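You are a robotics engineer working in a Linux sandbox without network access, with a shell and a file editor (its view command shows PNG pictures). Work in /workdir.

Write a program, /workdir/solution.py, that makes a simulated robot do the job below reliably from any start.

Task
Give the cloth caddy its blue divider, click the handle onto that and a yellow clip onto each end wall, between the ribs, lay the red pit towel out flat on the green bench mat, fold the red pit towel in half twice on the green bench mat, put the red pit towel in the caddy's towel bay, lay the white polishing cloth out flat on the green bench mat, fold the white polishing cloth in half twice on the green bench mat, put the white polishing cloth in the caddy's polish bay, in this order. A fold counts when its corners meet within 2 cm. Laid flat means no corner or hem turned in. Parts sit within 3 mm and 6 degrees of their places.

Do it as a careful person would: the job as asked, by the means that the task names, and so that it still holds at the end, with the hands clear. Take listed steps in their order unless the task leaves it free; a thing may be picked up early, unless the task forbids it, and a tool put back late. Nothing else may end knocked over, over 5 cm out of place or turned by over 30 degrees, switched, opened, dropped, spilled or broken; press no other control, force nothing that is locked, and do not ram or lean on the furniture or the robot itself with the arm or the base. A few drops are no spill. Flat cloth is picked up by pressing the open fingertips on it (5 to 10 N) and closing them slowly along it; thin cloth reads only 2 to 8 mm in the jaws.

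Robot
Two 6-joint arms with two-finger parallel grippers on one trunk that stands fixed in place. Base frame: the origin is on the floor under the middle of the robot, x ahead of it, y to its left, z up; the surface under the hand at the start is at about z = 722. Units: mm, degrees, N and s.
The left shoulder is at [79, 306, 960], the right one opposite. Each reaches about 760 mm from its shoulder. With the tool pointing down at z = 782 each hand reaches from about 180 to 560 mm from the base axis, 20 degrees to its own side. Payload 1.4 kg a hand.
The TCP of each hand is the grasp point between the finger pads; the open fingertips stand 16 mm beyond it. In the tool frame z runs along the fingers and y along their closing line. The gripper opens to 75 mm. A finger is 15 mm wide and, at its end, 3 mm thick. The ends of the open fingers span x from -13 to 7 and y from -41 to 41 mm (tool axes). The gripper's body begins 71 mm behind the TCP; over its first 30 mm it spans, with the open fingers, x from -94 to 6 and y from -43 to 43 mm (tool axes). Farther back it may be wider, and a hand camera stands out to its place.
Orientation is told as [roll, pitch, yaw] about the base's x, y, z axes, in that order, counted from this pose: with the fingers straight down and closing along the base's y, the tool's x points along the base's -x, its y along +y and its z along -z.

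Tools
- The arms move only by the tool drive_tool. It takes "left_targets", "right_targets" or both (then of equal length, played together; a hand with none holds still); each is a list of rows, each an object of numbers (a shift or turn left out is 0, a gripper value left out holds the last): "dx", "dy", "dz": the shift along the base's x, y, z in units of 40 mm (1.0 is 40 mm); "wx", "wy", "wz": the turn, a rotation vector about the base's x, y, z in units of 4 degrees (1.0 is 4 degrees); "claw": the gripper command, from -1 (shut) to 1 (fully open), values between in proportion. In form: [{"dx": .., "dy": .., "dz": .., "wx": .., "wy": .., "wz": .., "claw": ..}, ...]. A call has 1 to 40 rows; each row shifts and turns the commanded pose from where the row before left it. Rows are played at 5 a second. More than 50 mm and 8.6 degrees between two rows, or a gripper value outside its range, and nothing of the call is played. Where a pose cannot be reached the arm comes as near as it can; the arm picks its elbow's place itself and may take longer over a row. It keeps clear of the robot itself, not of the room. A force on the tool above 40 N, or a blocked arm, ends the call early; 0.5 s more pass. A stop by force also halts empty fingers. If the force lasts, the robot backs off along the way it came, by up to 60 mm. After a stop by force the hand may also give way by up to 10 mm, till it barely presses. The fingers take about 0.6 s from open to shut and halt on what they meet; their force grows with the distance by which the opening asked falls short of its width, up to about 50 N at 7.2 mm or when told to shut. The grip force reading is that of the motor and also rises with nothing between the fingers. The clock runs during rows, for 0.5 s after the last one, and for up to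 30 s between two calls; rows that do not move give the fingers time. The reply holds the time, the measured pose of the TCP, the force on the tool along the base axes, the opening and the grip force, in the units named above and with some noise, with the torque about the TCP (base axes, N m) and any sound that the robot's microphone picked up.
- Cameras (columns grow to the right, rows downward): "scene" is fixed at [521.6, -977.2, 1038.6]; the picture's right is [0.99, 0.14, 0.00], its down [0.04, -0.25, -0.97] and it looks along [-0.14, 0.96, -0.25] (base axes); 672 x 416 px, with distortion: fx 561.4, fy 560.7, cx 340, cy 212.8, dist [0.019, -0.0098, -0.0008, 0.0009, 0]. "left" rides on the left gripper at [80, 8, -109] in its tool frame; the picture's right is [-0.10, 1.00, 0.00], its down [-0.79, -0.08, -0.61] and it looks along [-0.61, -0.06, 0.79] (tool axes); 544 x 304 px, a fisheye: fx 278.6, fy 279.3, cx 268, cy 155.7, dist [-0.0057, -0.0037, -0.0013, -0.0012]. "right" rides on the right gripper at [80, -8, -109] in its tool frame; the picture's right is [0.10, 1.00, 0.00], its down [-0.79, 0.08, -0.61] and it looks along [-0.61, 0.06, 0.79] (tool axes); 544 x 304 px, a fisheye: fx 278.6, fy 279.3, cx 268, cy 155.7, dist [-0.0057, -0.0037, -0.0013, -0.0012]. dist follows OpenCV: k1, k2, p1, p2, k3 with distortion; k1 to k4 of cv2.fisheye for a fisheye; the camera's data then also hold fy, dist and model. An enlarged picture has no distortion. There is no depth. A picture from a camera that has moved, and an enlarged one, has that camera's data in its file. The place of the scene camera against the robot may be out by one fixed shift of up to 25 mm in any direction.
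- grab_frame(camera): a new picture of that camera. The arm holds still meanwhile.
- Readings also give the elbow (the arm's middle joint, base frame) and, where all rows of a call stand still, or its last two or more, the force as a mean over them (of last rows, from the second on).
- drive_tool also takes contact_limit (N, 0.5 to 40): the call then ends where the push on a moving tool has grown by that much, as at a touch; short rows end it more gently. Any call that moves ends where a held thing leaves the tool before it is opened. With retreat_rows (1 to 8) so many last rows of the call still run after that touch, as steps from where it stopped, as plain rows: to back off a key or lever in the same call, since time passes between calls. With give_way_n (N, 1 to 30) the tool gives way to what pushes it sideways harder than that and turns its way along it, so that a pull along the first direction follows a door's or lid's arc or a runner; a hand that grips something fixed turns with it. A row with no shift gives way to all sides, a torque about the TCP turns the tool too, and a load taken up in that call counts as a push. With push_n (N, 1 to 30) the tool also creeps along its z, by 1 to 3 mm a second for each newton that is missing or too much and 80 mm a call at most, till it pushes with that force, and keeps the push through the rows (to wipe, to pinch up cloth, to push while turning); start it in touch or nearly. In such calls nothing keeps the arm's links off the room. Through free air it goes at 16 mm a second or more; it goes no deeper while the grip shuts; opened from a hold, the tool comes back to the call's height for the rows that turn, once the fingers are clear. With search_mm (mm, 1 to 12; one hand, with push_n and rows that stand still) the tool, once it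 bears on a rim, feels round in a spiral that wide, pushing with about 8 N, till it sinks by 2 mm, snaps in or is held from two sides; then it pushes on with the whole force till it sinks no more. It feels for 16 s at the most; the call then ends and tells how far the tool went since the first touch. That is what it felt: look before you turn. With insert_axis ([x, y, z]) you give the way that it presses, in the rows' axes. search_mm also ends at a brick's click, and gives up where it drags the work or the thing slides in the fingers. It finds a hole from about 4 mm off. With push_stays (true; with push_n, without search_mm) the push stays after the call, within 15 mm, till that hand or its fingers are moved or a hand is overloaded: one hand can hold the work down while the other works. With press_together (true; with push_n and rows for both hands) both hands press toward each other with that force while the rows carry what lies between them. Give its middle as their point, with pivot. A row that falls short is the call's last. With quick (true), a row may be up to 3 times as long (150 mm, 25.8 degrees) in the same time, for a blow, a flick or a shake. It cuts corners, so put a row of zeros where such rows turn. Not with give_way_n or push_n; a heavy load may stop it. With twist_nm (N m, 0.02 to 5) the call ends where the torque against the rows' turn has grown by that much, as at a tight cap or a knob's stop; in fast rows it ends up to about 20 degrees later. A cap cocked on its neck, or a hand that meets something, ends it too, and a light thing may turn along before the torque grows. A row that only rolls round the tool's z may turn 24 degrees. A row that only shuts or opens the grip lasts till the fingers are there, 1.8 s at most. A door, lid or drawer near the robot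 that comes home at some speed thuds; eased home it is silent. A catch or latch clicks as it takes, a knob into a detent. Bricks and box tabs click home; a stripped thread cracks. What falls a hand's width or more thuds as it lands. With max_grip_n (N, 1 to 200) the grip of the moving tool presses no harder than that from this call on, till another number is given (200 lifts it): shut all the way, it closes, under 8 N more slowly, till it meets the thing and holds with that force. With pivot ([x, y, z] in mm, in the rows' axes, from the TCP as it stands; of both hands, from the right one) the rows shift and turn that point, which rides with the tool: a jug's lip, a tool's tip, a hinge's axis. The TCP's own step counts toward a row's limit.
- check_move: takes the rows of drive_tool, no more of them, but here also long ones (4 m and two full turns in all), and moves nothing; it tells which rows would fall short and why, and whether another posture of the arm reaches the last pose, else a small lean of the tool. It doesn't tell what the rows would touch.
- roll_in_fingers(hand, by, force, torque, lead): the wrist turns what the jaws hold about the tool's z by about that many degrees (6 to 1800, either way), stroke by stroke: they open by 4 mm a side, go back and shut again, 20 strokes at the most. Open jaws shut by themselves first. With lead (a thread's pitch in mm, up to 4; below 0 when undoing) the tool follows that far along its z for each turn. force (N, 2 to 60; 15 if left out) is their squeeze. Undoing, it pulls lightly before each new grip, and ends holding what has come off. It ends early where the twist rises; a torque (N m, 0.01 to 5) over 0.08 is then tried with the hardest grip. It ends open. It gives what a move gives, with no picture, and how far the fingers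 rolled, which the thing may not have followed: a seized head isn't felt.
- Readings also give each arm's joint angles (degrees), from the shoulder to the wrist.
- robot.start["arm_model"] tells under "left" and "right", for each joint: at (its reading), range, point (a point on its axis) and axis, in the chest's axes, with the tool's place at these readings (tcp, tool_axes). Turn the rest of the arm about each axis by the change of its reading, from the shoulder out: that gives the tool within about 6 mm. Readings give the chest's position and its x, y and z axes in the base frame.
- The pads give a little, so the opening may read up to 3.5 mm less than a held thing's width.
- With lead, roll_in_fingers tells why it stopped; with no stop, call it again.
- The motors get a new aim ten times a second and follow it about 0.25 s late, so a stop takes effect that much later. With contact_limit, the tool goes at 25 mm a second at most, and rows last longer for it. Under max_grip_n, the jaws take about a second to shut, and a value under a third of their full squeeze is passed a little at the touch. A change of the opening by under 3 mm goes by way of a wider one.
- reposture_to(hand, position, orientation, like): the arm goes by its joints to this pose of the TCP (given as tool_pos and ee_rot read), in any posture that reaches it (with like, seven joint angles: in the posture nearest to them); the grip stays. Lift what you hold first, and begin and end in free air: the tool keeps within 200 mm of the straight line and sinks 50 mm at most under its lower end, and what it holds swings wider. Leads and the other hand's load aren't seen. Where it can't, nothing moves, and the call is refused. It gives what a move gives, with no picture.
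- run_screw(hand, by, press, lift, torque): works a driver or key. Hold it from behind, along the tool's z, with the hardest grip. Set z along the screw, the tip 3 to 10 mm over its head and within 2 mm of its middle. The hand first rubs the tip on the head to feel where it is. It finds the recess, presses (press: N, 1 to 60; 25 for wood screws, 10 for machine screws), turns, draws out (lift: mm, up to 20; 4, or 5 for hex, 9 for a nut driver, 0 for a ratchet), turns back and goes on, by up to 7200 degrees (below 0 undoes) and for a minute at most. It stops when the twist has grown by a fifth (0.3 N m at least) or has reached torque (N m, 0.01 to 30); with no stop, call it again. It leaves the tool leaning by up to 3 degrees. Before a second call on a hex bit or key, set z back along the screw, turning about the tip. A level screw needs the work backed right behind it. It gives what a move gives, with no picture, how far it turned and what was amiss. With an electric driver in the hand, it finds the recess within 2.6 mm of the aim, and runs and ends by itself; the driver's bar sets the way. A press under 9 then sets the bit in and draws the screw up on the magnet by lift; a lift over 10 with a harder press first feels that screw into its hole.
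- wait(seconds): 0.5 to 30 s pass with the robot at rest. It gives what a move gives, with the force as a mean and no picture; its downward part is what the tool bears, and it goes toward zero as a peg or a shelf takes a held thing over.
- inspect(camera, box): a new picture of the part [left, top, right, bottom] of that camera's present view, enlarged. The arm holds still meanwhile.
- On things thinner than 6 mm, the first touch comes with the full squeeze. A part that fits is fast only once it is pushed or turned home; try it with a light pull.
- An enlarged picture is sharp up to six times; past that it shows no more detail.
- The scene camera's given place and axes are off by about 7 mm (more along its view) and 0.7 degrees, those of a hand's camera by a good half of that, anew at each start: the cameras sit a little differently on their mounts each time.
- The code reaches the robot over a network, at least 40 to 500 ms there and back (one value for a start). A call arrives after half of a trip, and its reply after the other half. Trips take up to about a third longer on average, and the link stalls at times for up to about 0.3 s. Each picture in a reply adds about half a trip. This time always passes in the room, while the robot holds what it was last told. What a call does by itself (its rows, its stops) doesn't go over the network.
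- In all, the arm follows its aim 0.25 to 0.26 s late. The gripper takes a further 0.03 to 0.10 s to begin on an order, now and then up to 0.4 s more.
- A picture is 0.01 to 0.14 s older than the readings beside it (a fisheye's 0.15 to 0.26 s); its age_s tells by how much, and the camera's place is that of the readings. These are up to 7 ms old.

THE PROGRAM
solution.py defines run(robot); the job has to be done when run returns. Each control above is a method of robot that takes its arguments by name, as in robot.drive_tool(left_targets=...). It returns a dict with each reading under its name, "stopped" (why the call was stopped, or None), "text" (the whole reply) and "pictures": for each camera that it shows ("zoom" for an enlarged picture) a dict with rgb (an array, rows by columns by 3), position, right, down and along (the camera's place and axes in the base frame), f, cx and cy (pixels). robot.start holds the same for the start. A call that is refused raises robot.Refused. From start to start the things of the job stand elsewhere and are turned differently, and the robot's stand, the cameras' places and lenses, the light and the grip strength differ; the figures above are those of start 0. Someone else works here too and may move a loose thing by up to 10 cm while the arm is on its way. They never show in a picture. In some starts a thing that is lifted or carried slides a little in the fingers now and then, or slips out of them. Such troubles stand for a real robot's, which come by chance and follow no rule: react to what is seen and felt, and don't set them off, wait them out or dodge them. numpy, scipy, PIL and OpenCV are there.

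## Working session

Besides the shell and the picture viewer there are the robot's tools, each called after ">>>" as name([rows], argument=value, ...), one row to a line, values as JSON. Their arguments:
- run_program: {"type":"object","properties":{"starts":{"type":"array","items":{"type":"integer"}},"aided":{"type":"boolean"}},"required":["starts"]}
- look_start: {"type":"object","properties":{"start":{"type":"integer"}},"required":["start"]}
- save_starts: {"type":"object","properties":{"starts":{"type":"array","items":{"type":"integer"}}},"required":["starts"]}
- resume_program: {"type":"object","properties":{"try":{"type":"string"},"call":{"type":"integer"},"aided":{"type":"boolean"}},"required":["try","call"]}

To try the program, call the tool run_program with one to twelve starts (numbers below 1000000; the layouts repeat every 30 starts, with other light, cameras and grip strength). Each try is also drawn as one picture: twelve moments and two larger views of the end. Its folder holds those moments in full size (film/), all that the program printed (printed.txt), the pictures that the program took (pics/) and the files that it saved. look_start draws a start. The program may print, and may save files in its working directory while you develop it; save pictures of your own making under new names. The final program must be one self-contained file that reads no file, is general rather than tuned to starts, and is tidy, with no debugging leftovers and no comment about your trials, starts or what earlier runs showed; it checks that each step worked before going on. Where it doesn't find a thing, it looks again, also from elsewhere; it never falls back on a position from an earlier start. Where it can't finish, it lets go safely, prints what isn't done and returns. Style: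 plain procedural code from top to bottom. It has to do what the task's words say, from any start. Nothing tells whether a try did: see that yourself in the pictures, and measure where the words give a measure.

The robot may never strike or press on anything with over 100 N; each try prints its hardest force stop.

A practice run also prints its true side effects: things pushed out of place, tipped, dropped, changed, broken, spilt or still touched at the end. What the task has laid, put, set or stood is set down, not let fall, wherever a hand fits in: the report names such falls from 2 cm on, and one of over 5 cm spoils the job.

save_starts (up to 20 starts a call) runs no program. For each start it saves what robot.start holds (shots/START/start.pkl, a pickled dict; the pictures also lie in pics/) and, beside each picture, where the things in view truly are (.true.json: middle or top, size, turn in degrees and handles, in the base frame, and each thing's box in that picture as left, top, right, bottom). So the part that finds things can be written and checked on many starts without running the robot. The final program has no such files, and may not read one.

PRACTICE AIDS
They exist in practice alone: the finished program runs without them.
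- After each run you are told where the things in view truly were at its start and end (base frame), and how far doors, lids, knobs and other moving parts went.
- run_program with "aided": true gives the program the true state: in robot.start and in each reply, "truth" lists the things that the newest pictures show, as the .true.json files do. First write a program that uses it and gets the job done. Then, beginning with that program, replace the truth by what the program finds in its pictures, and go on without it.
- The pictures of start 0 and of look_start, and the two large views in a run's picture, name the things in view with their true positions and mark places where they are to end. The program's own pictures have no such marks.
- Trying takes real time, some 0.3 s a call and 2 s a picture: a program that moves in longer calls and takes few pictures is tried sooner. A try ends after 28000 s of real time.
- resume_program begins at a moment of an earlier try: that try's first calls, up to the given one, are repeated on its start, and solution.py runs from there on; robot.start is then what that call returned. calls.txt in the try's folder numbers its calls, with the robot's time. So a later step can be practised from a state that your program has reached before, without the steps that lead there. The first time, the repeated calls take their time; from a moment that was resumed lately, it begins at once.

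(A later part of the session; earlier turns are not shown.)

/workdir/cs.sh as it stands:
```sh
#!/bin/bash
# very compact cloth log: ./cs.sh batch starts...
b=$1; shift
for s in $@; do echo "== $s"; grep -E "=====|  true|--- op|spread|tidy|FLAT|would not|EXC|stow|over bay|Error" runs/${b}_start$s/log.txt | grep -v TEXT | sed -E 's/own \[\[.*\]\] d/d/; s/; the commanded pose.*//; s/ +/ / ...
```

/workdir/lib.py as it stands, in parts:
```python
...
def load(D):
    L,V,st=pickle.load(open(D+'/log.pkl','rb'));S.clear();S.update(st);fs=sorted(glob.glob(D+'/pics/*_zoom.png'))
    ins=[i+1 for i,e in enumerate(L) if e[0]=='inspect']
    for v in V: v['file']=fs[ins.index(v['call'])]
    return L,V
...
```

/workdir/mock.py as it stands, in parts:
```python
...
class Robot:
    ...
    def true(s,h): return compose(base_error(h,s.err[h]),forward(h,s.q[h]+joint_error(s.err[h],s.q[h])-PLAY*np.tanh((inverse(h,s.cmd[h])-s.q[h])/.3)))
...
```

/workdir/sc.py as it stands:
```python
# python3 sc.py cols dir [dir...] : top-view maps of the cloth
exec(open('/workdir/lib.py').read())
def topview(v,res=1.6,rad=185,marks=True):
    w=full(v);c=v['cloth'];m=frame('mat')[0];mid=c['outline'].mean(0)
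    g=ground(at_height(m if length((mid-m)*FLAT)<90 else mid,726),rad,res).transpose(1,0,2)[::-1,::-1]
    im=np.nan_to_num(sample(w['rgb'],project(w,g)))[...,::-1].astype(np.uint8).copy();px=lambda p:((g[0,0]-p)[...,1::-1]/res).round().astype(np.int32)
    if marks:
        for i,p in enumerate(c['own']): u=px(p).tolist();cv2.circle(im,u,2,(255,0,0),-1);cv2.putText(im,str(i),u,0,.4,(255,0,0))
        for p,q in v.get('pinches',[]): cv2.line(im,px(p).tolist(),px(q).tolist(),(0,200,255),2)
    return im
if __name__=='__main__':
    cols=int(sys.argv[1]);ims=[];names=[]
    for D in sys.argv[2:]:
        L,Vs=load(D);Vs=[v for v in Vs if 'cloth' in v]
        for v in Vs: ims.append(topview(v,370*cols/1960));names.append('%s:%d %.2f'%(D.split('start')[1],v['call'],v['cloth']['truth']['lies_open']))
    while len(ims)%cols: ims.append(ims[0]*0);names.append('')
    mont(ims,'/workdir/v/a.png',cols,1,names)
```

```bash
cd /workdir && ./cs.sh 015 68 70 71 114 85 89
```

```text
== 68

30  0.49 top 778 d [98,200,156,167,183,249] | op 60 0 0 1
37  0.69 top 759 d [111,254,244,192,204,304] | op 60 0 2 -1 | spread 207.04 55.26 away False 100
46  0.62 top 760 d [114,249,240,218,180,331] | op 40 0 2 -1 | spread 231.45 41.67 away True 141
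55  0.88 top 752 d [257,225,253,200,339,324] | op 43 13 0 1 | tidy [13.8 31.2 6.3 27.5] 3 59.06 42.1
59  0.86 top 754 d [256,208,256,211,331,331] | tidy back [12.4 39.7 3.5 44.4]
63  0.95 top 740 d [256,238,250,252,347,358] | op 43 13 2 -1 | tidy [ 8.8 8.8 3.8 21.9] 3 50.08 41.49
67  0.96 top 739 d [254,244,256,258,359,356] | tidy back [ 5.6 12.2 3.9 9.8]
71  0.99 top 736 d [258,251,255,258,357,366] | FLAT
71 ===== fold 178.2 56 60 20 drape
84  0.54 top 741 d [257,11,258,26,256,260]
84 ===== fold2 220.3
102  0.28 top 755 d [15,25,6,30,30,22]
103 ===== stow 268.7 trial mid 50 16 76 0 0.5 | stow 0 right [ 1 -0 0.0] 60.52
108 over bay open 0.16 top 902 d [13,33,19,27,38,17]
114  0.25 top 772 d [46,50,25,41,32,74]
114 ===== stow 296.8 real diag 58 -6 56 0 0.5 | stow 9.61 right [-0.8 -0.5 0.0] 126.16
119 over bay open 0.15 top 964 d [26,52,102,41,76,62] | stowed open 0.29 top 792 d [54,39,124,42,91,85]
128  0.26 top 779 d [59,152,106,140,174,158] | op 40 0 2 -1
135  0.48 top 771 d [143,154,121,219,139,275] | op 40 0 2 -1 | spread 268.11 30.22 away True 89
145  0.51 top 755 d [193,245,69,192,123,298] | op 43 13 0 1 | spread 234.74 49.25 away True 130
155  0.91 top 748 d [241,258,220,226,347,319] | op 43 13 2 1 | tidy [ 5.1 12 3.2 30.9] 3 64.51 39.29
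159  0.81 top 753 d [197,258,206,242,327,315] | tidy back [24.9 46.1 7.3 53.7]
163  1 top 740 d [256,258,247,248,361,353] | FLAT
163 ===== fold 438.5 56 60 28 over
175  0.51 top 741 d [2,258,13,251,257,252]
175 ===== fold2 468.0
182  0.26 top 768 d [30,23,17,24,7,6]
183 ===== stow 487.4 trial mid 25 16 76 1 -1 | stow 0 right [-0 1 0.0] 57.24
188 over bay open 0.15 top 905 d [6,73,74,13,72,7]
192  0.24 top 757 d [14,18,23,22,5,14]
192 ===== stow 508.9 trial crease 58 -6 46 1 -1 | stow 0 right [-0 -1 0.0] 81.26
197 over bay open 0.1 top 935 d [20,32,17,11,24,28]
201  0.26 top 750 d [40,20,20,23,31,17]
201 ===== stow 531.4 real diag 58 16 90 0 0.5 | stow 0.64 right [0.7 0.7 0.0] 93.12
206 over bay open 0.18 top 957 d [27,68,73,19,71,9] | stowed open 0.19 top 786 d [31,42,45,14,59,21]
== 70

30  0.46 top 778 d [96,191,168,169,178,250] | op 60 0 0 1
37  0.52 top 765 d [45,224,253,218,236,253] | op 40 0 2 -1 | spread 244.08 42.3 away True 147
46  0.94 top 748 d [257,232,248,202,349,315] | op 60 0 2 1 | tidy [ 8.4 16.5 7.6 38.2] 3 75 38.47
50  0.81 top 752 d [253,205,253,197,323,324] | tidy back [11.2 48.5 6.8 60.3]
54  1 top 731 d [255,256,257,256,357,368] | FLAT
54 ===== fold 124 72 76 28 drape
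58  1 top 731 d [255,256,257,256,357,368]
72  0.5 top 742 d [258,6,257,6,252,262]
72 ===== fold2 167.8
85  0.28 top 754 d [24,37,5,12,15,36]
86 ===== stow 213.4 real mid 25 -6 56 1 -1 | stow 7.11 right [-0 -1 0.0] 91.22
91 over bay open 0.14 top 956 d [33,39,24,6,18,32] | stowed open 0.29 top 759 d [29,81,45,16,59,44]
100  0.27 top 777 d [62,161,117,148,180,172] | op 40 0 2 1
107  0.53 top 762 d [139,186,187,242,212,315] | op 43 13 2 1 | spread 202.04 50.67 away True 127
116  0.77 top 749 d [255,169,177,213,261,304] | op 40 0 0 1 | spread 232.66 43.51 away False 95
123  0.96 top 741 d [253,253,250,239,347,356] | op 40 0 0 1 | tidy [ 5.8 17.9 9.3 7.7] 1 43.62 38.75
127  0.99 top 736 d [254,255,252,254,355,363] | FLAT
127 ===== fold 335 56 60 20 over
151  0.54 top 737 d [259,30,256,14,270,245]
151 ===== fold2 378.7
158  0.28 top 751 d [30,30,29,16,39,14]
159 ===== stow 396.8 real mid 25 16 76 0 0.5 | stow 3 right [-0 1 0.0] 61.2
164 over bay open 0.2 top 910 d [80,33,34,89,101,11] | stowed open 0.26 top 778 d [124,29,8,137,142,21]
== 71

30  0.25 top 776 d [60,155,122,116,165,154] | op 43 13 2 1
37  0.45 top 771 d [148,203,114,177,272,173] | op 60 0 0 1 | spread 225.22 63.66 away False 140
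50  0.83 top 745 d [189,248,183,256,318,307] | op 60 0 2 -1 | tidy [ 4.3 43.5 5.5 46.6] 1 75 59.29
54  0.68 top 758 d [147,245,180,255,315,280] | tidy back [10.9 93.7 9.8 72.1]
58  0.83 top 755 d [202,244,206,256,336,308] | op 60 0 0 1 | spread 202.5 41.32 away True 90
65  0.78 top 757 d [245,204,134,223,284,276] | op 60 0 2 1 | tidy [16.7 30.6 19.6 41.0] 3 75 48.94
69  0.69 top 759 d [191,205,141,238,276,275] | tidy back [18.9 73 18.4 67.4]
73  0.76 top 760 d [255,214,143,234,315,273] | op 40 0 2 1 | spread 231.96 42.82 away True -170
81  0.89 top 745 d [250,238,202,225,346,296] | op 43 13 0 1 | tidy [ 7.4 22.4 23.1 14.6] 2 52.03 35.19
85  0.77 top 760 d [193,238,199,231,316,295] | tidy back [49.7 12.6 57.9 20.3]
89  0.9 top 751 d [255,245,245,216,353,325] | op 60 0 2 1 | spread 222.05 61.26 away True 90
96  0.87 top 746 d [253,199,250,233,351,309] | op 40 0 0 1 | tidy [ 4.2 18.3 26.5 36.9] 3 74.1 47.86
100  0.78 top 756 d [257,197,250,184,322,313] | tidy back [ 4.4 59.5 16.1 56.7]
104  0.95 top 748 d [249,255,251,236,349,352] | op 40 0 2 1 | tidy [ 5 8.6 22.6 14.2] 2 51.15 35.85
108  0.82 top 753 d [197,255,212,251,323,327] | tidy back [41.7 12.6 49.6 16.9]
112  0.95 top 744 d [257,252,245,239,352,350]
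112 the white polishing cloth would not lie flat
114  0.95 top 744 d [257,252,245,239,352,350]
114 ===== fold 346 56 60 20 drape
139  0.49 top 744 d [257,18,248,30,242,262]
139 ===== fold2 394.9
159  0.33 top 761 d [20,112,32,97,128,80] | op 40 0 0 1 | spread 197.62 32.89 away False 68
169  0.61 top 761 d [138,102,114,249,235,164] | op 60 0 0 1 | spread 242.69 62.68 away True 86
178  0.82 top 747 d [188,243,217,224,305,311] | op 43 13 0 1 | tidy [ 6.8 41.3 12.2 47.1] 3 75 44.45
182  0.72 top 768 d [176,242,187,241,309,295] | tidy back [10.1 69 9.6 67.6]
186  0.9 top 750 d [237,248,245,235,345,338] | op 40 0 2 -1 | spread 240.13 45.07 away False 86
193  0.84 top 749 d [224,251,202,247,325,330] | op 60 0 2 -1 | tidy [ 6.8 37.3 6.3 28.5] 1 74.75 39.81
197  0.73 top 755 d [192,255,176,246,316,305] | tidy back [ 9.1 63.8 10.8 65.4]
201  0.89 top 743 d [228,248,244,247,347,336] | op 43 13 0 1 | tidy [ 9.3 28.8 7.4 11.2] 1 61.12 38.07
205  0.76 top 747 d [194,256,191,247,320,312] | tidy back [11.5 53.3 4.8 60.2]
209  0.88 top 738 d [227,252,233,247,342,336] | op 40 0 2 -1 | tidy [11.4 26.5 4.5 19.0] 3 45.4 43.11
213  0.91 top 739 d [234,251,241,247,347,340] | tidy back [ 9 22 4.5 11.5]
217  0.95 top 738 d [243,255,250,249,353,352] | FLAT
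217 ===== fold 645.9 56 60 20 drape
240  0.53 top 740 d [35,256,23,250,273,233] | op 43 13 2 -1 | spread 257.5 47.38 away False 68
249  0.48 top 747 d [18,257,23,244,263,238]
== 114

30  0.51 top 780 d [89,214,158,175,196,250] | op 40 0 2 -1
37  0.7 top 754 d [131,257,245,203,213,333] | op 43 13 2 1 | spread 219.28 35.21 away True 164
48  0.93 top 750 d [256,255,232,243,353,344] | op 40 0 0 1 | tidy [14.4 16.4 6.6 21.7] 3 49.72 -16.62
54  0.89 top 752 d [256,209,255,220,331,337] | tidy back [12.8 30.1 4.3 36.4]
60  0.97 top 736 d [256,248,251,246,356,353] | op 60 0 2 -1 | tidy [ 8.7 14.2 6 11.3] 1 37.65 83.64
66  0.99 top 731 d [257,256,252,254,359,362] | tidy back [ 4.6 11.2 5 11.7]
72  0.99 top 731 d [257,256,252,254,359,362] | op 43 13 0 1 | tidy [ 5.1 11.2 5 11.7] 0 30 51.29
78  0.97 top 731 d [256,249,255,258,359,360] | FLAT
78 ===== fold 186.1 72 60 20 drape
91  0.52 top 743 d [257,20,258,12,267,247]
91 ===== fold2 225.6
104  0.28 top 757 d [12,19,19,30,21,20]
105 ===== stow 263.4 trial mid 25 16 76 1 -1 | stow 0 right [ 1 -0 0.0] 69.42
110 over bay open 0.15 top 920 d [8,32,46,15,36,14]
116  0.24 top 772 d [35,3,21,21,32,24]
116 ===== stow 293.1 real diag 58 -6 56 0 0.5 | stow 12.6 right [-0.4 -0.9 0.0] 135.33
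121 over bay open 0.16 top 975 d [26,58,49,22,70,16] | stowed open 0.27 top 784 d [36,58,91,23,90,33]
130  0.27 top 773 d [55,159,129,143,186,160] | op 40 0 2 1
137  0.56 top 768 d [147,168,217,208,213,300] | op 43 13 0 1 | spread 207.51 30.5 away False 134
146  0.65 top 746 d [253,166,209,121,257,283] | op 43 13 2 1 | spread 235.03 44.91 away True 91
157  0.88 top 743 d [239,231,256,226,332,342] | op 40 0 2 1 | tidy [ 8.6 20.9 6.7 34.0] 3 69.39 0.34
163  0.81 top 749 d [251,197,256,206,324,325] | tidy back [ 6.4 45.4 5.7 51.8]
169  0.93 top 738 d [240,245,255,233,335,353] | op 40 0 2 -1 | tidy [ 7.7 11 4.4 10.8] 1 32.63 72.78
173  0.95 top 737 d [249,250,253,233,341,355] | tidy back [5.5 9.8 8.6 9.7]
177  0.96 top 738 d [250,250,251,249,348,359] | FLAT
177 ===== fold 477.1 56 60 20 drape
188  0.53 top 739 d [254,28,257,13,244,267]
188 ===== fold2 509.8
201  0.27 top 752 d [35,29,16,28,14,16]
202 ===== stow 549.4 real crease 58 -6 46 0 0.5 | stow 3 left [-1 0.1 0.0] 96.16
207 over bay open 0.12 top 939 d [33,51,90,16,84,41] | stowed open 0.23 top 791 d [41,32,74,61,24,55]
== 85

30  0.25 top 779 d [63,170,77,172,182,187] | op 43 13 2 1
40  0.49 top 749 d [125,228,34,229,263,203] | op 43 13 0 1 | spread 231.09 45.5 away False 66
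49  0.5 top 746 d [116,253,45,239,283,208] | op 60 0 0 1 | spread 251.85 65.96 away True 88
58  0.85 top 746 d [182,252,194,253,320,308] | op 60 0 0 1 | tidy [11.3 34.8 4.2 35.3] 3 71.56 38.87
62  0.75 top 751 d [181,251,194,252,319,308] | tidy back [17.3 70.6 7.9 64.9]
66  0.93 top 747 d [235,238,256,254,356,338] | op 40 0 2 -1 | tidy [ 5.4 7.6 3.6 18.1] 3 43.94 50.51
70  0.98 top 740 d [254,243,258,257,364,351] | FLAT
70 ===== fold 186.2 56 60 20 drape
81  0.51 top 737 d [10,252,4,259,262,249]
81 ===== fold2 216.7
95  0.34 top 769 d [102,10,164,58,112,154] | op 60 0 0 1 | spread 214.2 23.77 away True 54
109  0.32 top 765 d [201,38,180,28,164,216] | op 40 0 2 -1 | spread 190.8 22.36 away False 72
117  0.43 top 764 d [212,213,193,31,163,215] | op 60 0 2 1 | spread 185.18 67.47 away False 91
125  0.4 top 770 d [213,210,220,41,180,222] | op 40 0 2 1 | spread 277.18 54.25 away False 91
136  0.39 top 756 d [233,190,233,161,94,256] | op 60 0 2 -1
143  0.41 top 772 d [114,124,140,149,11,222] | op 40 0 2 1 | spread 224.67 34.86 away True 125
153  0.73 top 760 d [122,237,210,182,244,276] | op 43 13 0 1 | spread 243.82 48.12 away False 83
162  0.95 top 749 d [238,236,225,240,338,326] | op 43 13 2 1 | tidy [13.4 11.1 6.1 11.4] 1 32.82 35.05
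166  0.97 top 737 d [245,240,238,243,345,338] | tidy back [ 5.7 15.1 12.2 6.8]
170  0.98 top 735 d [251,251,254,243,359,347] | op 40 0 2 -1 | tidy [ 5 3.6 13.7 6.0] 2 36.84 26.7
174  0.88 top 755 d [251,248,205,238,338,327] | tidy back [ 6.6 24.9 35.3 26.3]
178  0.88 top 755 d [251,248,205,238,338,327] | op 40 0 0 1 | tidy [ 6.6 24.8 35.2 26.1] 2 71.38 25.95
182  0.71 top 750 d [251,177,252,168,310,300] | tidy back [73.3 6.1 84.3 14.5]
187  0.92 top 744 d [252,225,236,250,338,342]
187 the white polishing cloth would not lie flat
190  0.92 top 744 d [252,225,236,250,338,342]
190 ===== fold 569.6 56 60 20 over
203  0.5 top 749 d [5,249,19,249,247,252]
203 ===== fold2 603.4
210  0.27 top 755 d [9,34,27,20,25,29]
211 ===== stow 621.9 trial mid 50 16 76 0 0.5 | stow 0 right [-0 1 0.0] 62.36
216 over bay open 0.2 top 913 d [6,65,20,62,63,66]
220  0.25 top 753 d [7,11,23,28,6,34]
220 ===== stow 642.3 trial crease 58 -6 46 0 0.5 | stow 0 right [ 0 -1 0.0] 82.22
225 over bay open 0.1 top 933 d [21,45,21,31,28,38]
229  0.25 top 753 d [31,29,20,21,5,12]
229 ===== stow 663.8 real mid 50 16 76 1 -1 | stow 2.98 right [0 1 0.0] 54.62
234 over bay open 0.18 top 907 d [74,85,18,24,11,95] | stowed open 0.27 top 781 d [140,145,25,19,7,138]
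== 89

30  0.25 top 778 d [55,149,127,140,182,151] | op 43 13 0 1
37  0.58 top 762 d [129,117,209,222,135,307] | op 40 0 2 -1 | spread 229.45 40.87 away False 58
46  0.67 top 748 d [84,234,239,234,183,318] | op 40 0 2 -1 | spread 218.9 27.31 away True 158
55  0.95 top 741 d [253,231,255,245,348,348] | op 40 0 2 1 | tidy [ 5.6 12.8 5.9 13.7] 3 36.96 -3.18
59  0.96 top 736 d [253,235,254,245,350,348] | tidy back [ 6.2 12.5 5.2 10.4]
63  0.97 top 736 d [252,243,248,257,350,356] | op 43 13 0 1 | tidy [ 5 10.6 7.4 13.5] 1 31.93 64.7
67  0.98 top 734 d [251,255,246,256,356,358] | tidy back [ 6.1 7.9 7 11.0]
71  0.99 top 733 d [250,255,248,256,357,357] | FLAT
71 ===== fold 181.2 56 76 20 drape
84  0.54 top 737 d [256,30,255,14,270,242]
84 ===== fold2 212.7
95  0.24 top 754 d [12,8,35,32,20,31]
96 ===== stow 241.8 real mid 50 -6 56 0 0.5 | stow 4 right [-0.1 -1 0.0] 87.57
101 over bay open 0.12 top 966 d [13,16,48,54,25,43] | stowed open 0.19 top 779 d [12,18,34,33,30,26]
108  0.46 top 774 d [100,196,172,166,189,249] | op 40 0 2 -1
115  0.63 top 761 d [73,239,252,237,250,293] | op 60 0 2 -1
124  0.34 top 774 d [61,45,176,166,16,209] | op 43 13 0 1
130  0.34 top 774 d [61,45,174,164,16,209] | op 43 13 0 1 | spread 99.18 46.98 away False 111
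138  0.58 top 749 d [66,247,131,246,181,305] | op 40 0 2 1 | spread 253.14 44.1 away True 179
149  0.95 top 749 d [249,249,252,259,358,355] | op 43 13 2 -1 | tidy [ 8.1 7.8 4.3 16.3] 3 41.09 -17.75
155  0.92 top 748 d [233,256,228,259,344,346] | tidy back [10.2 24.9 3 24.0]
161  0.98 top 744 d [259,249,250,259,359,359] | op 40 0 0 1 | tidy [ 6.5 8.9 6.3 17.5] 3 42.94 -18.1
167  0.9 top 757 d [238,257,206,259,337,343] | tidy back [13 28 5.1 39.2]
173  0.99 top 738 d [258,254,247,259,358,362] | op 43 13 0 1 | tidy [ 3.2 8.8 4.7 14.0] 1 30 80.18
179  0.99 top 731 d [254,247,257,257,355,363] | tidy back [ 4.7 10.7 9.7 13.3]
183  0.99 top 731 d [254,248,257,258,355,364] | op 40 0 0 1 | spread 247.77 45.03 away False 84
190  0.93 top 748 d [220,259,256,251,344,353] | op 40 0 0 1 | tidy [ 9.2 19.4 7.2 14.7] 1 45.96 42.85
194  0.99 top 738 d [248,256,258,256,352,367] | tidy back [ 8 14.8 4.8 8.9]
198  1 top 733 d [259,258,258,252,361,365]
198 the red pit towel would not lie flat
200  1 top 733 d [259,258,258,252,361,365]
200 ===== fold 549.1 56 76 20 drape
214  0.51 top 742 d [4,258,2,256,259,255]
214 ===== fold2 587.1
232  0.27 top 763 d [11,8,50,37,13,48] | op 60 0 0 1 | spread 122.94 33.83 away False 50
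241  0.23 top 769 d [12,11,44,27,19,40] | op 60 0 0 1 | spread 113.05 33.4 away False 69
249  0.22 top 775 d [16,20,46,26,26,43]
```

```bash
cd /workdir && cat sc2.py; which gcc g++ cc clang tcc; python3 -c "import mujoco" ; python3 -c "import numba"; pip list 2>/dev/null | head -30; python3 sc2.py 5 015 60:113-126 62:82-95 62:159-174 63:87-94 63:198-211 66:68-68 68:84-102 70:72-85
```

```text
# python3 sc2.py cols batch start:from-to ...
import sys;A=sys.argv[1:];sys.argv=sys.argv[:1]
from sc import *
cols=int(A[0]);ims=[];names=[]
for a in A[2:]:
    s,r=a.split(':');i,j=map(int,r.split('-'));L,Vs=load(f'runs/{A[1]}_start{s}')
    for v in Vs:
        if 'cloth' in v and i<=v['call']<=j: ims.append(topview(v,370*cols/1960));names.append('%s:%d %.2f'%(s,v['call'],v['cloth']['truth']['lies_open']))
while len(ims)%cols: ims.append(ims[0]*0);names.append('')
mont(ims,'/workdir/v/a.png',cols,1,names)which: no gcc in (/usr/local/sbin:/usr/local/bin:/usr/sbin:/usr/bin:/sbin:/bin)
which: no g++ in (/usr/local/sbin:/usr/local/bin:/usr/sbin:/usr/bin:/sbin:/bin)
which: no cc in (/usr/local/sbin:/usr/local/bin:/usr/sbin:/usr/bin:/sbin:/bin)
which: no clang in (/usr/local/sbin:/usr/local/bin:/usr/sbin:/usr/bin:/sbin:/bin)
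which: no tcc in (/usr/local/sbin:/usr/local/bin:/usr/sbin:/usr/bin:/sbin:/bin)
Traceback (most recent call last):
  File "<string>", line 1, in <module>
    import numba
ModuleNotFoundError: No module named 'numba'
```

View /workdir/v/a.png

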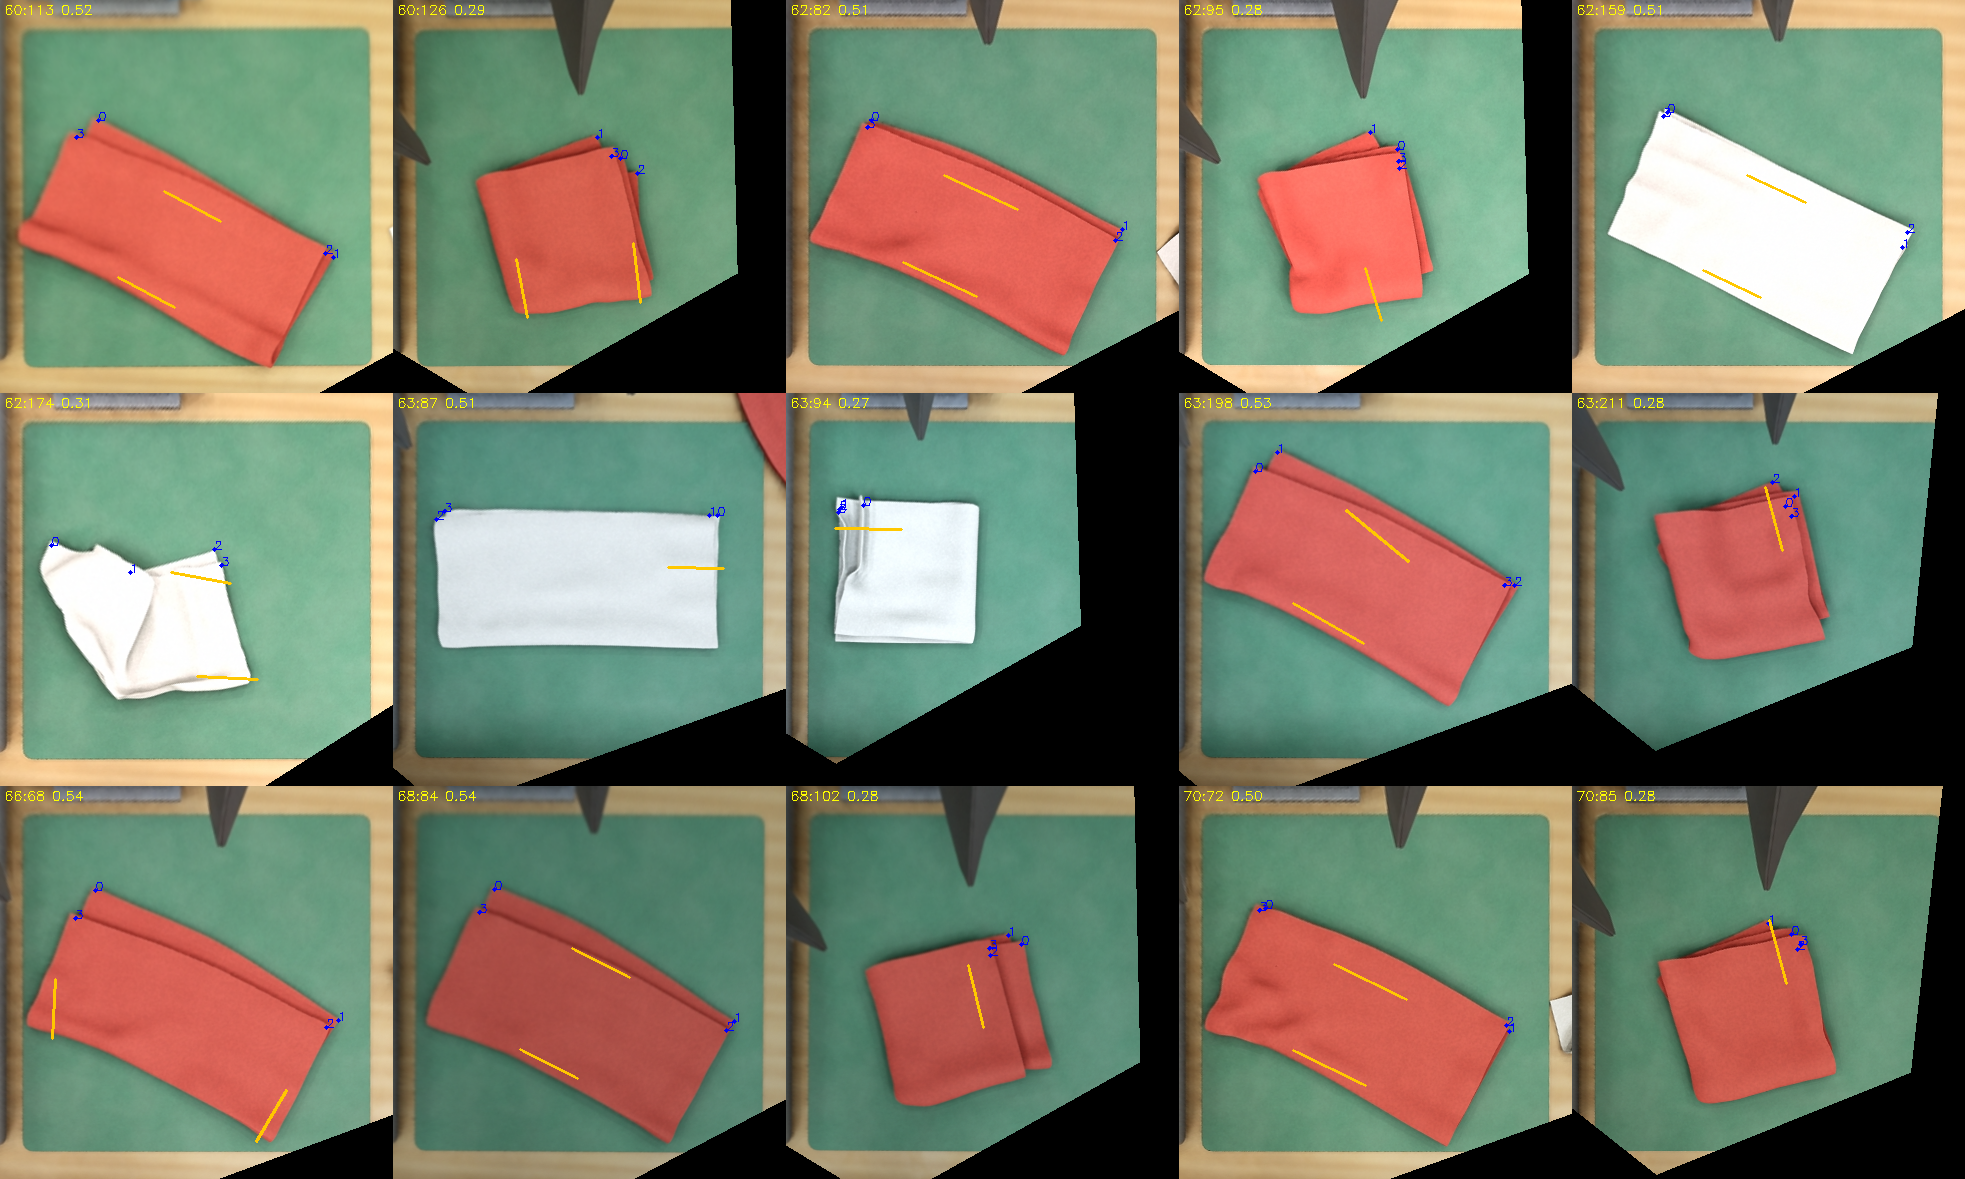

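```bash
cd /workdir && python3 -c "import mujoco,sys;print(mujoco.__version__, sys.version)"; nproc; free -g | head -2; python3 - <<'E'
import json
for t in json.load(open('/workdir/shots/0/pics/000_scene.true.json'))['things']:
    if 'towel' in t['name'] or 'polish' in t['name']: print(t)
E
```

```text
3.10.0 3.13.15 (main, Aug  5 2026, 12:25:43) [GCC 15.3.0]
2
               total        used        free      shared  buff/cache   available
Mem:               3           0           3           0           0           3
{'name': 'red pit towel', 'centre': [673.0, -449.0, 739.0], 'corners': [[705.0, -522.0, 725.0], [764.0, -389.0, 745.0], [642.0, -322.0, 726.0], [612.0, -538.0, 728.0]], 'top_z': 770.0, 'own_corners': [[630.0, -424.0, 725.0], [612.0, -538.0, 728.0], [759.0, -400.0, 725.0], [642.0, -322.0, 726.0]], 'lies_open': 0.4, 'box': [480, 328, 649, 426]}
{'name': "caddy's towel bay", 'top': [549.0, 93.0, 726.0], 'size': [168.0, 166.0], 'yaw': -90.0}
{'name': 'white polishing cloth', 'centre': [355.0, -444.0, 739.0], 'corners': [[367.0, -520.0, 741.0], [412.0, -513.0, 723.0], [404.0, -357.0, 723.0], [276.0, -385.0, 742.0]], 'top_z': 777.0, 'own_corners': [[276.0, -385.0, 742.0], [272.0, -447.0, 736.0], [431.0, -481.0, 723.0], [404.0, -357.0, 723.0]], 'lies_open': 0.25, 'box': [170, 303, 312, 415]}
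{'name': "caddy's polish bay", 'top': [371.0, 93.0, 726.0], 'size': [168.0, 166.0], 'yaw': -90.0}
```

```bash
cd /workdir && cat src/b_vision.py
```

```text
# ---------------------------------------------------------------- pictures

WIDE, AHEAD, BELOW, FINGERS = [60, 0, 484, 200], [90, 0, 454, 200], [90, 0, 454, 60], [170, 60, 370, 260]
MAT_TOP, FLOOR, RIM = TABLE + 2, TABLE + 4, TABLE + 44
MAT, CADDY, LABEL = np.array([320.0, 330.0, 2.0]), np.array([358.0, 178.0, 43.6]), np.array([42.0, 120.0, 0.0])


def finger_points(gap, side, margin=0.0):
    """Points on one finger, in the tool frame."""
    points = []
    for z in np.r_[16 + margin, 12:-36:-4, -45, -57, -66]:
        thickness = np.interp(-z, [-16, 13, 57], [3, 6, 24])
        for x in np.linspace(7 + margin, -6 - margin - (16 - z), 6):
            points += [[x, side * (gap / 2 + y), z] for y in (-margin, thickness / 2, thickness + margin)]
    return np.array(points)


def box_corners(size, centre=(0, 0, 0)):
    return np.array([[x, y, z] for x in (-0.5, 0.5) for y in (-0.5, 0.5) for z in (-0.5, 0.5)]) * size + centre


def project(view, points):
    seen = local(view['camera'], points)
    return seen[..., :2] / np.maximum(seen[..., 2:], 1) * view['f'] + view['centre']


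def cover(view, points):
    """The pixels that a convex body covers."""
    mask = np.zeros(view['rgb'].shape[:2], np.uint8)
    cv2.fillConvexPoly(mask, cv2.convexHull(np.clip(project(view, points), -9999, 9999).round().astype(np.int32)), 1)
    return mask > 0


def camera_mount(hand, errors):
    return S['mount'][hand][0] + errors[6:9], turn(errors[9:12]) @ S['mount'][hand][1]


def camera_pose(view, errors):
    return compose(true_pose(view['hand'], view['read'], errors), camera_mount(view['hand'], errors))


def picture_pose(picture):
    u, _, v = np.linalg.svd(np.column_stack([picture['right'], picture['down'], picture['along']]))
    return np.array(picture['position'], float), u @ v


def look(hand, box=AHEAD):
    """Takes an undistorted picture with a hand's camera."""
    if S['queue'][hand]:
        pause(hand, 1)
    play()
    renew_commands()
    picture = S['robot'].inspect(camera=hand, box=box)['pictures']['zoom']
    view = {'hand': hand, 'rgb': np.asarray(picture['rgb'], np.float32), 'f': picture['f'],
            'centre': np.array([picture['cx'], picture['cy']]) - 0.4,
            'read': compose(picture_pose(picture), invert(S['mount'][hand]))}
    view['camera'] = camera_pose(view, errors_of(hand))
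    view['tool'] = true_pose(hand, view['read'], errors_of(hand))
    view['hidden'] = cover(view, place(view['tool'], box_corners([100, 130, 40], [-42, 0, -82])))
    for side in (-1, 1):
        view['hidden'] |= cover(view, place(view['tool'], finger_points(opening(hand), side, 1.2)))
    return view


def blanked(view, boxes):
    """A copy of a view in which what some boxes cover counts as hidden."""
    hidden = view['hidden'].copy()
    for pose, size in boxes:
        corners = place(pose, box_corners(size + 3))
        if local(view['camera'], corners)[:, 2].min() > 10:
            hidden |= cover(view, corners)
    return dict(view, hidden=hidden)


def paler(hue, among):
    """Above zero where a hue is much weaker than in the pixels that show it clearly."""
    clear = hue[among & (hue > 0.26)]
    return (np.median(clear) if len(clear) > 500 else 0.45) - 0.2 - hue


def tint(view, name):
    """A picture that is above zero on things of one colour, with NaN where the hand is in the way."""
    red, green, blue = view['rgb'].transpose(2, 0, 1)
    light = (red + green + blue) / 3 + 10
    around = cv2.blur(light, (61, 61))
    value = {'green': lambda: np.minimum(green - red - 0.15 * light, green - blue) / around,
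             'not green': lambda: np.minimum(0.2 - (green - red) / light, 0.2),
             'grey': lambda: 1.5 * (0.12 * light - green + blue) / around,
             'dark': lambda: 0.6 - 0.8 * light / around,
             'black': lambda: np.log(60 / light),
             'wood': lambda: np.minimum(red - green, green - blue - 0.18 * light) / around,
             'yellow': lambda: np.minimum(np.minimum(green - 0.4 * red - 0.6 * blue - 0.27 * light, 2 * red - 1.7 * green) / light, 0.2),
             'blue': lambda: np.minimum(np.minimum(green - red - 0.4 * light, 2 * blue - 1.9 * green) / light, 0.25),
             'red': lambda: (red - 1.5 * green + 0.5 * blue - 0.3 * light) / around,
             'white': lambda: np.min([paler((green - red) / light, green > blue), paler((red - blue) / light, green > 0.7 * red), light / 70 - 1], 0)}[name]()
    value[view['hidden']] = np.nan
    return value


def sample(image, pixels):
    pixels = pixels.astype(np.float32)
    return cv2.remap(image, pixels[..., 0], pixels[..., 1], cv2.INTER_LINEAR, borderValue=(np.nan,) * 3)


def ground(centre, radius, step):
    """A level square grid of points; rows run along y and columns along x."""
    x, y = np.meshgrid(*[np.arange(-radius, radius + step / 2, step)] * 2)
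    return np.dstack([x, y, 0 * x]) + centre


def find_rectangle(evidence, grid, size, border):
    """The pose of the rectangle that best holds positive evidence with negative evidence around it, and its score."""
    step = grid[0, 1, 0] - grid[0, 0, 0]
    patch = ground(np.zeros(3), step * int((length(size[:2]) / 2 + border) / step + 1), step)
    evidence = np.nan_to_num(evidence).astype(np.float32)
    best = None, -1.0
    for angle in np.arange(-90, 90, 3 if size[0] > 100 else 6):
        beyond = (np.abs(patch @ yaw(angle))[..., :2] - size[:2] / 2).max(axis=2)
        inside, ring = beyond < 0, (beyond >= 0) & (beyond < border)
        score = cv2.filter2D(evidence, -1, np.float32(0.6 * inside / inside.sum() - 0.4 * ring / ring.sum()), borderType=cv2.BORDER_CONSTANT)
        _, top, _, (column, row) = cv2.minMaxLoc(score)
        if top > best[1]:
            best = (grid[row, column], yaw(angle)), top
    return best


def box_edges(size, centre, margin, spacing, top_only=False):
    """Points along a box's edges: for each its place and the normals of the two faces that meet there."""
    axes, edges = np.eye(3), []
    for along, first, second in ((1, 0, 2), (0, 1, 2)) + (() if top_only else ((2, 0, 1),)):
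        half = size[along] / 2 - margin
        for one in (-axes[first], axes[first]):
            for other in ((UP,) if top_only else (-axes[second], axes[second])):
                for offset in np.linspace(-half, half, int(2 * half / spacing) + 1):
                    edges.append([centre + (one + other) * size / 2 + offset * axes[along], one, other])
    return np.array(edges)


def placed_edges(pose, edges):
    edges = edges @ pose[1].T
    edges[:, 0] += pose[0]
    return edges


def find_edges(view, image, edges, span, outermost=False):
    """Looks across each edge for the steepest outward fall of the image. Gives which were found, where, and the normals."""
    pixels = project(view, edges[:, 0])
    normals = unit(project(view, edges[:, 0] + np.cross(edges[:, 1], edges[:, 2])) - pixels)[:, ::-1] * [1, -1]
    normals *= np.sign(((project(view, edges[:, 0] + edges[:, 1]) - pixels) * normals).sum(1))[:, None]
    offsets = np.arange(-span - 2, span + 2.1, 0.5)
    profile = sample(image, pixels[:, None] + normals[:, None] * offsets[:, None])
    fall = np.nan_to_num(profile[:, :-4] - profile[:, 4:])
    border = np.nancumsum(np.clip(10 * profile, -0.5, 1), axis=1).argmax(1)
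    if outermost:
        fall[np.abs(offsets[2:-2] - offsets[border, None]) > 4] = 0
    peak, each = fall[:, 1:-1].argmax(1) + 1, np.arange(len(edges))
    before, top, after = fall[each, peak - 1], fall[each, peak], fall[each, peak + 1]
    offset = offsets[peak + 2] + 0.25 * (before - after) / np.minimum(before - 2 * top + after, -1e-9)
    found = (top > 0.17) & (before > 0) & (after > 0) & (top >= before) & (top >= after)
    return found, pixels + normals * offset[:, None], normals


def misfit(view, points, pixels, normals):
    """How far points project from pixels along the normals, and the gradient of that by the points' places."""
    seen = local(view['camera'], points)
    slope = np.c_[normals, -(normals * seen[:, :2]).sum(1) / seen[:, 2]] * view['f'] / seen[:, 2:]
    return ((project(view, points) - pixels) * normals).sum(1), slope @ view['camera'][1].T


def by_motion(points, gradient, pivot):
    """The gradient by a shift and a turn of all points about a pivot."""
    return np.c_[gradient, np.radians(np.cross(points - pivot, gradient))]


def weights(residual, scale):
    return 0.2 / (1 + (residual / scale) ** 2) ** 2 / scale ** 2


def narrowing(span):
    return [(width, 0.45 * width - 0.75) for width in (45, 32, 20, 12, 7, 4, 3) if width <= span]


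# ---------------------------------------------------------------- the mat, the caddy and the arms' errors

def frame(name, calibration=None):
    """The pose of the mat's or the caddy's middle, at floor level."""
    x, y, angle = (S['calibration'] if calibration is None else calibration)[SLOT[name]]
    return np.array([x, y, 0.0]), yaw(angle)


def set_frame(name, pose):
    slot = SLOT[name]
    S['calibration'][slot] = pose[0][0], pose[0][1], bearing(pose[1][:, 0])
    S['covariance'][slot, :] = S['covariance'][:, slot] = 0
    S['covariance'][slot, slot] = np.diag([400.0, 400.0, 25.0])


def fitted_parts():
    """The boxes (pose, size) of what has been put on or into the caddy."""
    return [(compose(frame('caddy'), pose), size) for pose, size in S['fitted']]


def loosen(name, distance):
    """Allows for the mat or the caddy having moved by about a distance."""
    S['covariance'][SLOT[name], SLOT[name]] += np.diag([distance, distance, distance / 3]) ** 2


LANDMARKS = [('mat', 'green', box_edges(MAT, (TABLE + 1) * UP, 15, 6, True)),
             ('caddy', 'grey', box_edges(CADDY, (TABLE + CADDY[2] / 2) * UP, 12, 6, True)),
             ('caddy', 'dark', np.vstack([box_edges(LABEL, np.array([x, 0, FLOOR + 0.6]), 3, 3, True) for x in (-69, 109)]))]


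def sight_crossing(view, points, z):
    """Where the lines of sight to the points pass a height."""
    sight = view['camera'][0] - points
    return points + sight * (z - points[..., 2:]) / sight[..., 2:]


def over_caddy(view, points, z, margin):
    return (np.abs(local(frame('caddy'), sight_crossing(view, points, z))[..., :2]) < CADDY[:2] / 2 + margin).all(-1)


def in_sight(view, colour, edges):
    if colour == 'green':
        return ~(over_caddy(view, edges[:, 0], RIM, 6) | over_caddy(view, edges[:, 0], RIM - 20, 6))
    if colour == 'grey':
        return ((view['camera'][0] - edges[:, 0]) * edges[:, 1]).sum(1) < -10
    return over_caddy(view, edges[:, 0], RIM, -9)


def motion_between(first, second):
    return np.r_[second[0] - first[0], turn_vector(second[1] @ first[1].T)]


def view_spread(view):
    """The covariance of the camera's shift and turn that the play in the joints leaves open."""
    hand = view['hand']
    cameras = [compose(forward(hand, inverse(hand, view['read']) + step), S['mount'][hand]) for step in np.eye(7, 6, -1) * RATTLE]
    motions = np.array([motion_between(cameras[0], camera) for camera in cameras[1:]])
    return motions.T @ motions + np.diag([0.3] * 3 + [0.08] * 3) ** 2


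def locate(view, span=12, names=('caddy', 'mat'), least=0.5):
    """Fits the calibration to the edges of the mat, the caddy and its labels.

    Tells whether at least a share of the first named one's edges fit; if not, nothing is changed."""
    slot, count = SLOT[view['hand']], len(S['calibration'])
    prior = np.r_[S['calibration'], np.zeros(6)]  # the last six: what this one view is off by besides
    certainty = np.linalg.inv(block_diag(S['covariance'], view_spread(view)))
    camera = camera_pose(view, prior[slot])
    moves = np.c_[np.zeros((6, count)), np.eye(6)]
    for index, step in enumerate(np.eye(21) * 0.01):
        moves[:, slot.start + index] = motion_between(camera, camera_pose(view, prior[slot] + step)) / 0.01
    held = [(compose(view['tool'], invert(carry['grip'])), carry['size']) for hand, carry in S['held'].items() if hand == view['hand']]
    free = blanked(view, fitted_parts() + held)
    landmarks = [(name, colour, edges, tint(free, colour)) for name, colour, edges in LANDMARKS if name in names]
    state, first_guess = prior.copy(), camera
    view['camera'] = camera
    for width, scale in narrowing(span):
        matches, shown = [], dict.fromkeys(names, 8)
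        for name, colour, edges, image in landmarks:
            placed = placed_edges(frame(name, state), edges)
            visible = in_sight(view, colour, placed) & np.isfinite(sample(image, project(view, placed[:, :1]))[:, 0])
            found, pixels, normals = find_edges(view, image, placed, width, colour == 'dark' and width > 4)
            found &= visible
            matches.append((name, edges[found, 0], pixels[found], normals[found]))
            shown[name] += visible.sum()
        for _ in range(3):
            normal, pull, fitting = certainty.copy(), certainty @ (state - prior), dict.fromkeys(names, 8)
            for name, points, pixels, normals in matches:
                points = place(frame(name, state), points)
                residual, gradient = misfit(view, points, pixels, normals)
                jacobian = -by_motion(points, gradient, view['camera'][0]) @ moves
                jacobian[:, SLOT[name]] = by_motion(points, gradient, frame(name, state)[0])[:, [0, 1, 5]]
                weighted = jacobian.T * weights(residual, scale)
                normal, pull = normal + weighted @ jacobian, pull + weighted @ residual
                fitting[name] += (np.abs(residual) < 1.2).sum()
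            state -= np.linalg.solve(normal, pull)
            camera = camera_pose(view, state[slot])
            view['camera'] = camera[0] + state[-6:-3], turn(state[-3:]) @ camera[1]
    fits = fitting[names[0]] >= least * shown[names[0]]
    note('locate', {name: fitting[name] / shown[name] for name in names}, (state - prior)[42:48])
    if fits:
        S['calibration'], S['covariance'] = state[:count], np.linalg.inv(normal)[:count, :count]
    else:
        view['camera'] = first_guess
    view['tool'] = compose(view['camera'], invert(camera_mount(view['hand'], errors_of(view['hand']))))
    return fits


def fingertip_pixel(view, near):
    """The topmost point of the dark finger that reaches up to about a pixel, or None."""
    left, top = np.maximum(near.astype(int) - 70, 0)
    window = cv2.GaussianBlur(view['rgb'], (0, 0), 0.8)[top:top + 170, left:left + 140]
    vividness = window.max(2) - window.min(2) + 0.2 * window[..., 1]
    _, labels, stats, _ = cv2.connectedComponentsWithStats(np.uint8(vividness < np.percentile(vividness, [2, 65]).mean()))
    if len(stats) < 2:
        return None
    rows, columns = np.nonzero(labels == 1 + stats[1:, cv2.CC_STAT_AREA].argmax())
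    return np.array([left + columns[rows < rows.min() + 4].mean(), top + rows.min() - 0.5]) if rows.min() > 1 else None


def measure_fingertips(hand):
    """Fixes the camera's place on the hand from where the open fingertips show against the mat."""
    for x, y, height in ((-40, 50, 230), (-70, 90, 200), (0, 60, 200)):
        travel(hand, sight_pose(hand, place(frame('mat'), [x, y, MAT_TOP]), height, slant=0.58), 75)
        view, slot = look(hand, FINGERS), SLOT[hand]
        ends = [[6.6, side * (opening(hand) / 2 + 0.8), 15.7] for side in (-1, 1)]
        shown = np.array([project(dict(view, camera=camera_mount(hand, errors_of(hand) + step)), ends) for step in np.eye(22, 21, -1) * 0.01])
        seen = [fingertip_pixel(view, pixel) for pixel in shown[0]]
        if any(pixel is None for pixel in seen):
            continue
        surprise, jacobian = (seen - shown[0]).ravel(), np.zeros((4, len(S['calibration'])))
        jacobian[:, slot] = (shown[1:] - shown[0]).reshape(21, 4).T / 0.01
        weight = np.linalg.inv(jacobian @ S['covariance'] @ jacobian.T + np.eye(4) * 0.5)
        note('fingertips', surprise, surprise @ weight @ surprise)
        if surprise @ weight @ surprise < 40:
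            gain = S['covariance'] @ jacobian.T @ weight
            S['calibration'], S['covariance'] = S['calibration'] + gain @ surprise, S['covariance'] - gain @ jacobian @ S['covariance']
            return
    raise RuntimeError(f'the {hand} fingertips do not show against the mat')


def find_landmark(name, views):
    """Finds the mat or the caddy in views from high above the bench."""
    size, colour = (MAT, 'green') if name == 'mat' else (CADDY, 'grey')
    grid = ground(np.array([480, 0, TABLE + size[2]]), 520, 5)
    evidence = sum(np.nan_to_num(np.sign(sample(tint(view, colour), project(view, grid)))) for view in views)
    wood = np.any([sample(tint(view, 'wood'), project(view, grid)) > 0 for view in views], axis=0)
    bench = np.zeros(wood.shape, np.uint8)
    if wood.any():
        cv2.fillConvexPoly(bench, cv2.convexHull(cv2.findNonZero(np.uint8(wood))), 1)
    pose, score = find_rectangle(np.sign(evidence) * bench, grid, size, 20)
    if score > 0.5:
        set_frame(name, (pose[0], yaw(wrap(bearing(pose[1][:, 0]), 90 if name == 'mat' else 180))))
    return score > 0.5


def parking(hand):
    return reach(hand, np.array([270.0, 330.0, 930.0] if hand == 'left' else [245.0, -430.0, 950.0]))


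def park(hand):
    travel(hand, parking(hand))


def change_to(hand):
    """Takes the other hand out of this one's way."""
    park('left' if hand == 'right' else 'right')
    play()


def sight_pose(hand, point, height, spin=0, least_tilt=0, slant=0.2):
    """A pose whose camera, at a height over a point, sees it at a slant to the fingers' direction (the tips are at 0.58)."""
    poses = []
    for tilt in range(least_tilt, 62, 2):
        rotation = yaw(outward(hand, point)) @ turn([0, -tilt, 0]) @ yaw(spin) @ DOWN
        sight = rotation @ [-slant, 0, 1]
        poses.append((point + sight * height / min(sight[2], -0.3) - rotation @ S['mount'][hand][0], rotation))
        if reserve(hand, poses[-1]) > 4:
            return poses[-1]
    return max(poses, key=lambda pose: reserve(hand, pose))


def calibrate_on(hand, name, stances, refind):
    """Looks at the mat or the caddy in each stance (height, spin, tilt), until the model fits what the camera sees."""
    fitted = 0
    for stance in stances + [(340, 25, 0), (340, -25, 0)]:
        travel(hand, sight_pose(hand, at_height(frame(name)[0], TABLE), *stance))
        view = look(hand, WIDE)
        if refind and not fitted and not find_landmark(name, [view]):
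            continue
        if locate(view, 45, (name,), 0.6):
            fitted += 1
        if fitted == len(stances):
            return
    raise RuntimeError(f'the {name} does not show as expected')


def caddy_in_place(view):
    """Fits the caddy in a view. If it is not about where it was, finds it anew from above and says so."""
    loosen('caddy', 1)
    if locate(view, 12, least=0.7):
        return True
    loosen('caddy', 4)
    if locate(view, 32, least=0.55) or locate(view, 12, least=0.35):
        return True
    calibrate_on(view['hand'], 'caddy', [(340, 0, 0)], True)
    return False


def survey():
    """Finds the mat and the caddy, and calibrates both arms and cameras on them."""
    views = []
    for x, y, tilt in ((370, 170, 9), (330, 260, 3), (430, 120, 27)):
        plan_together({hand: reach(hand, np.array([x, y * SIDE[hand], 1030.0]), tilt) for hand in SIDE}, claw=75)
        views += [look(hand, WIDE) for hand in SIDE]
        if find_landmark('mat', views) and find_landmark('caddy', views):
            break
    else:
        raise RuntimeError('the mat and the caddy were not both found')
    park('left')
    measure_fingertips('right')
    calibrate_on('right', 'mat', [(340, 0, 0), (340, 70, 0), (340, -70, 0), (200, 0, 36)], True)
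    change_to('left')
    measure_fingertips('left')
    calibrate_on('left', 'mat', [(340, 0, 0)], False)
    calibrate_on('left', 'caddy', [(340, 0, 0), (340, -70, 0), (340, 70, 0), (190, 20, 40)], True)
```

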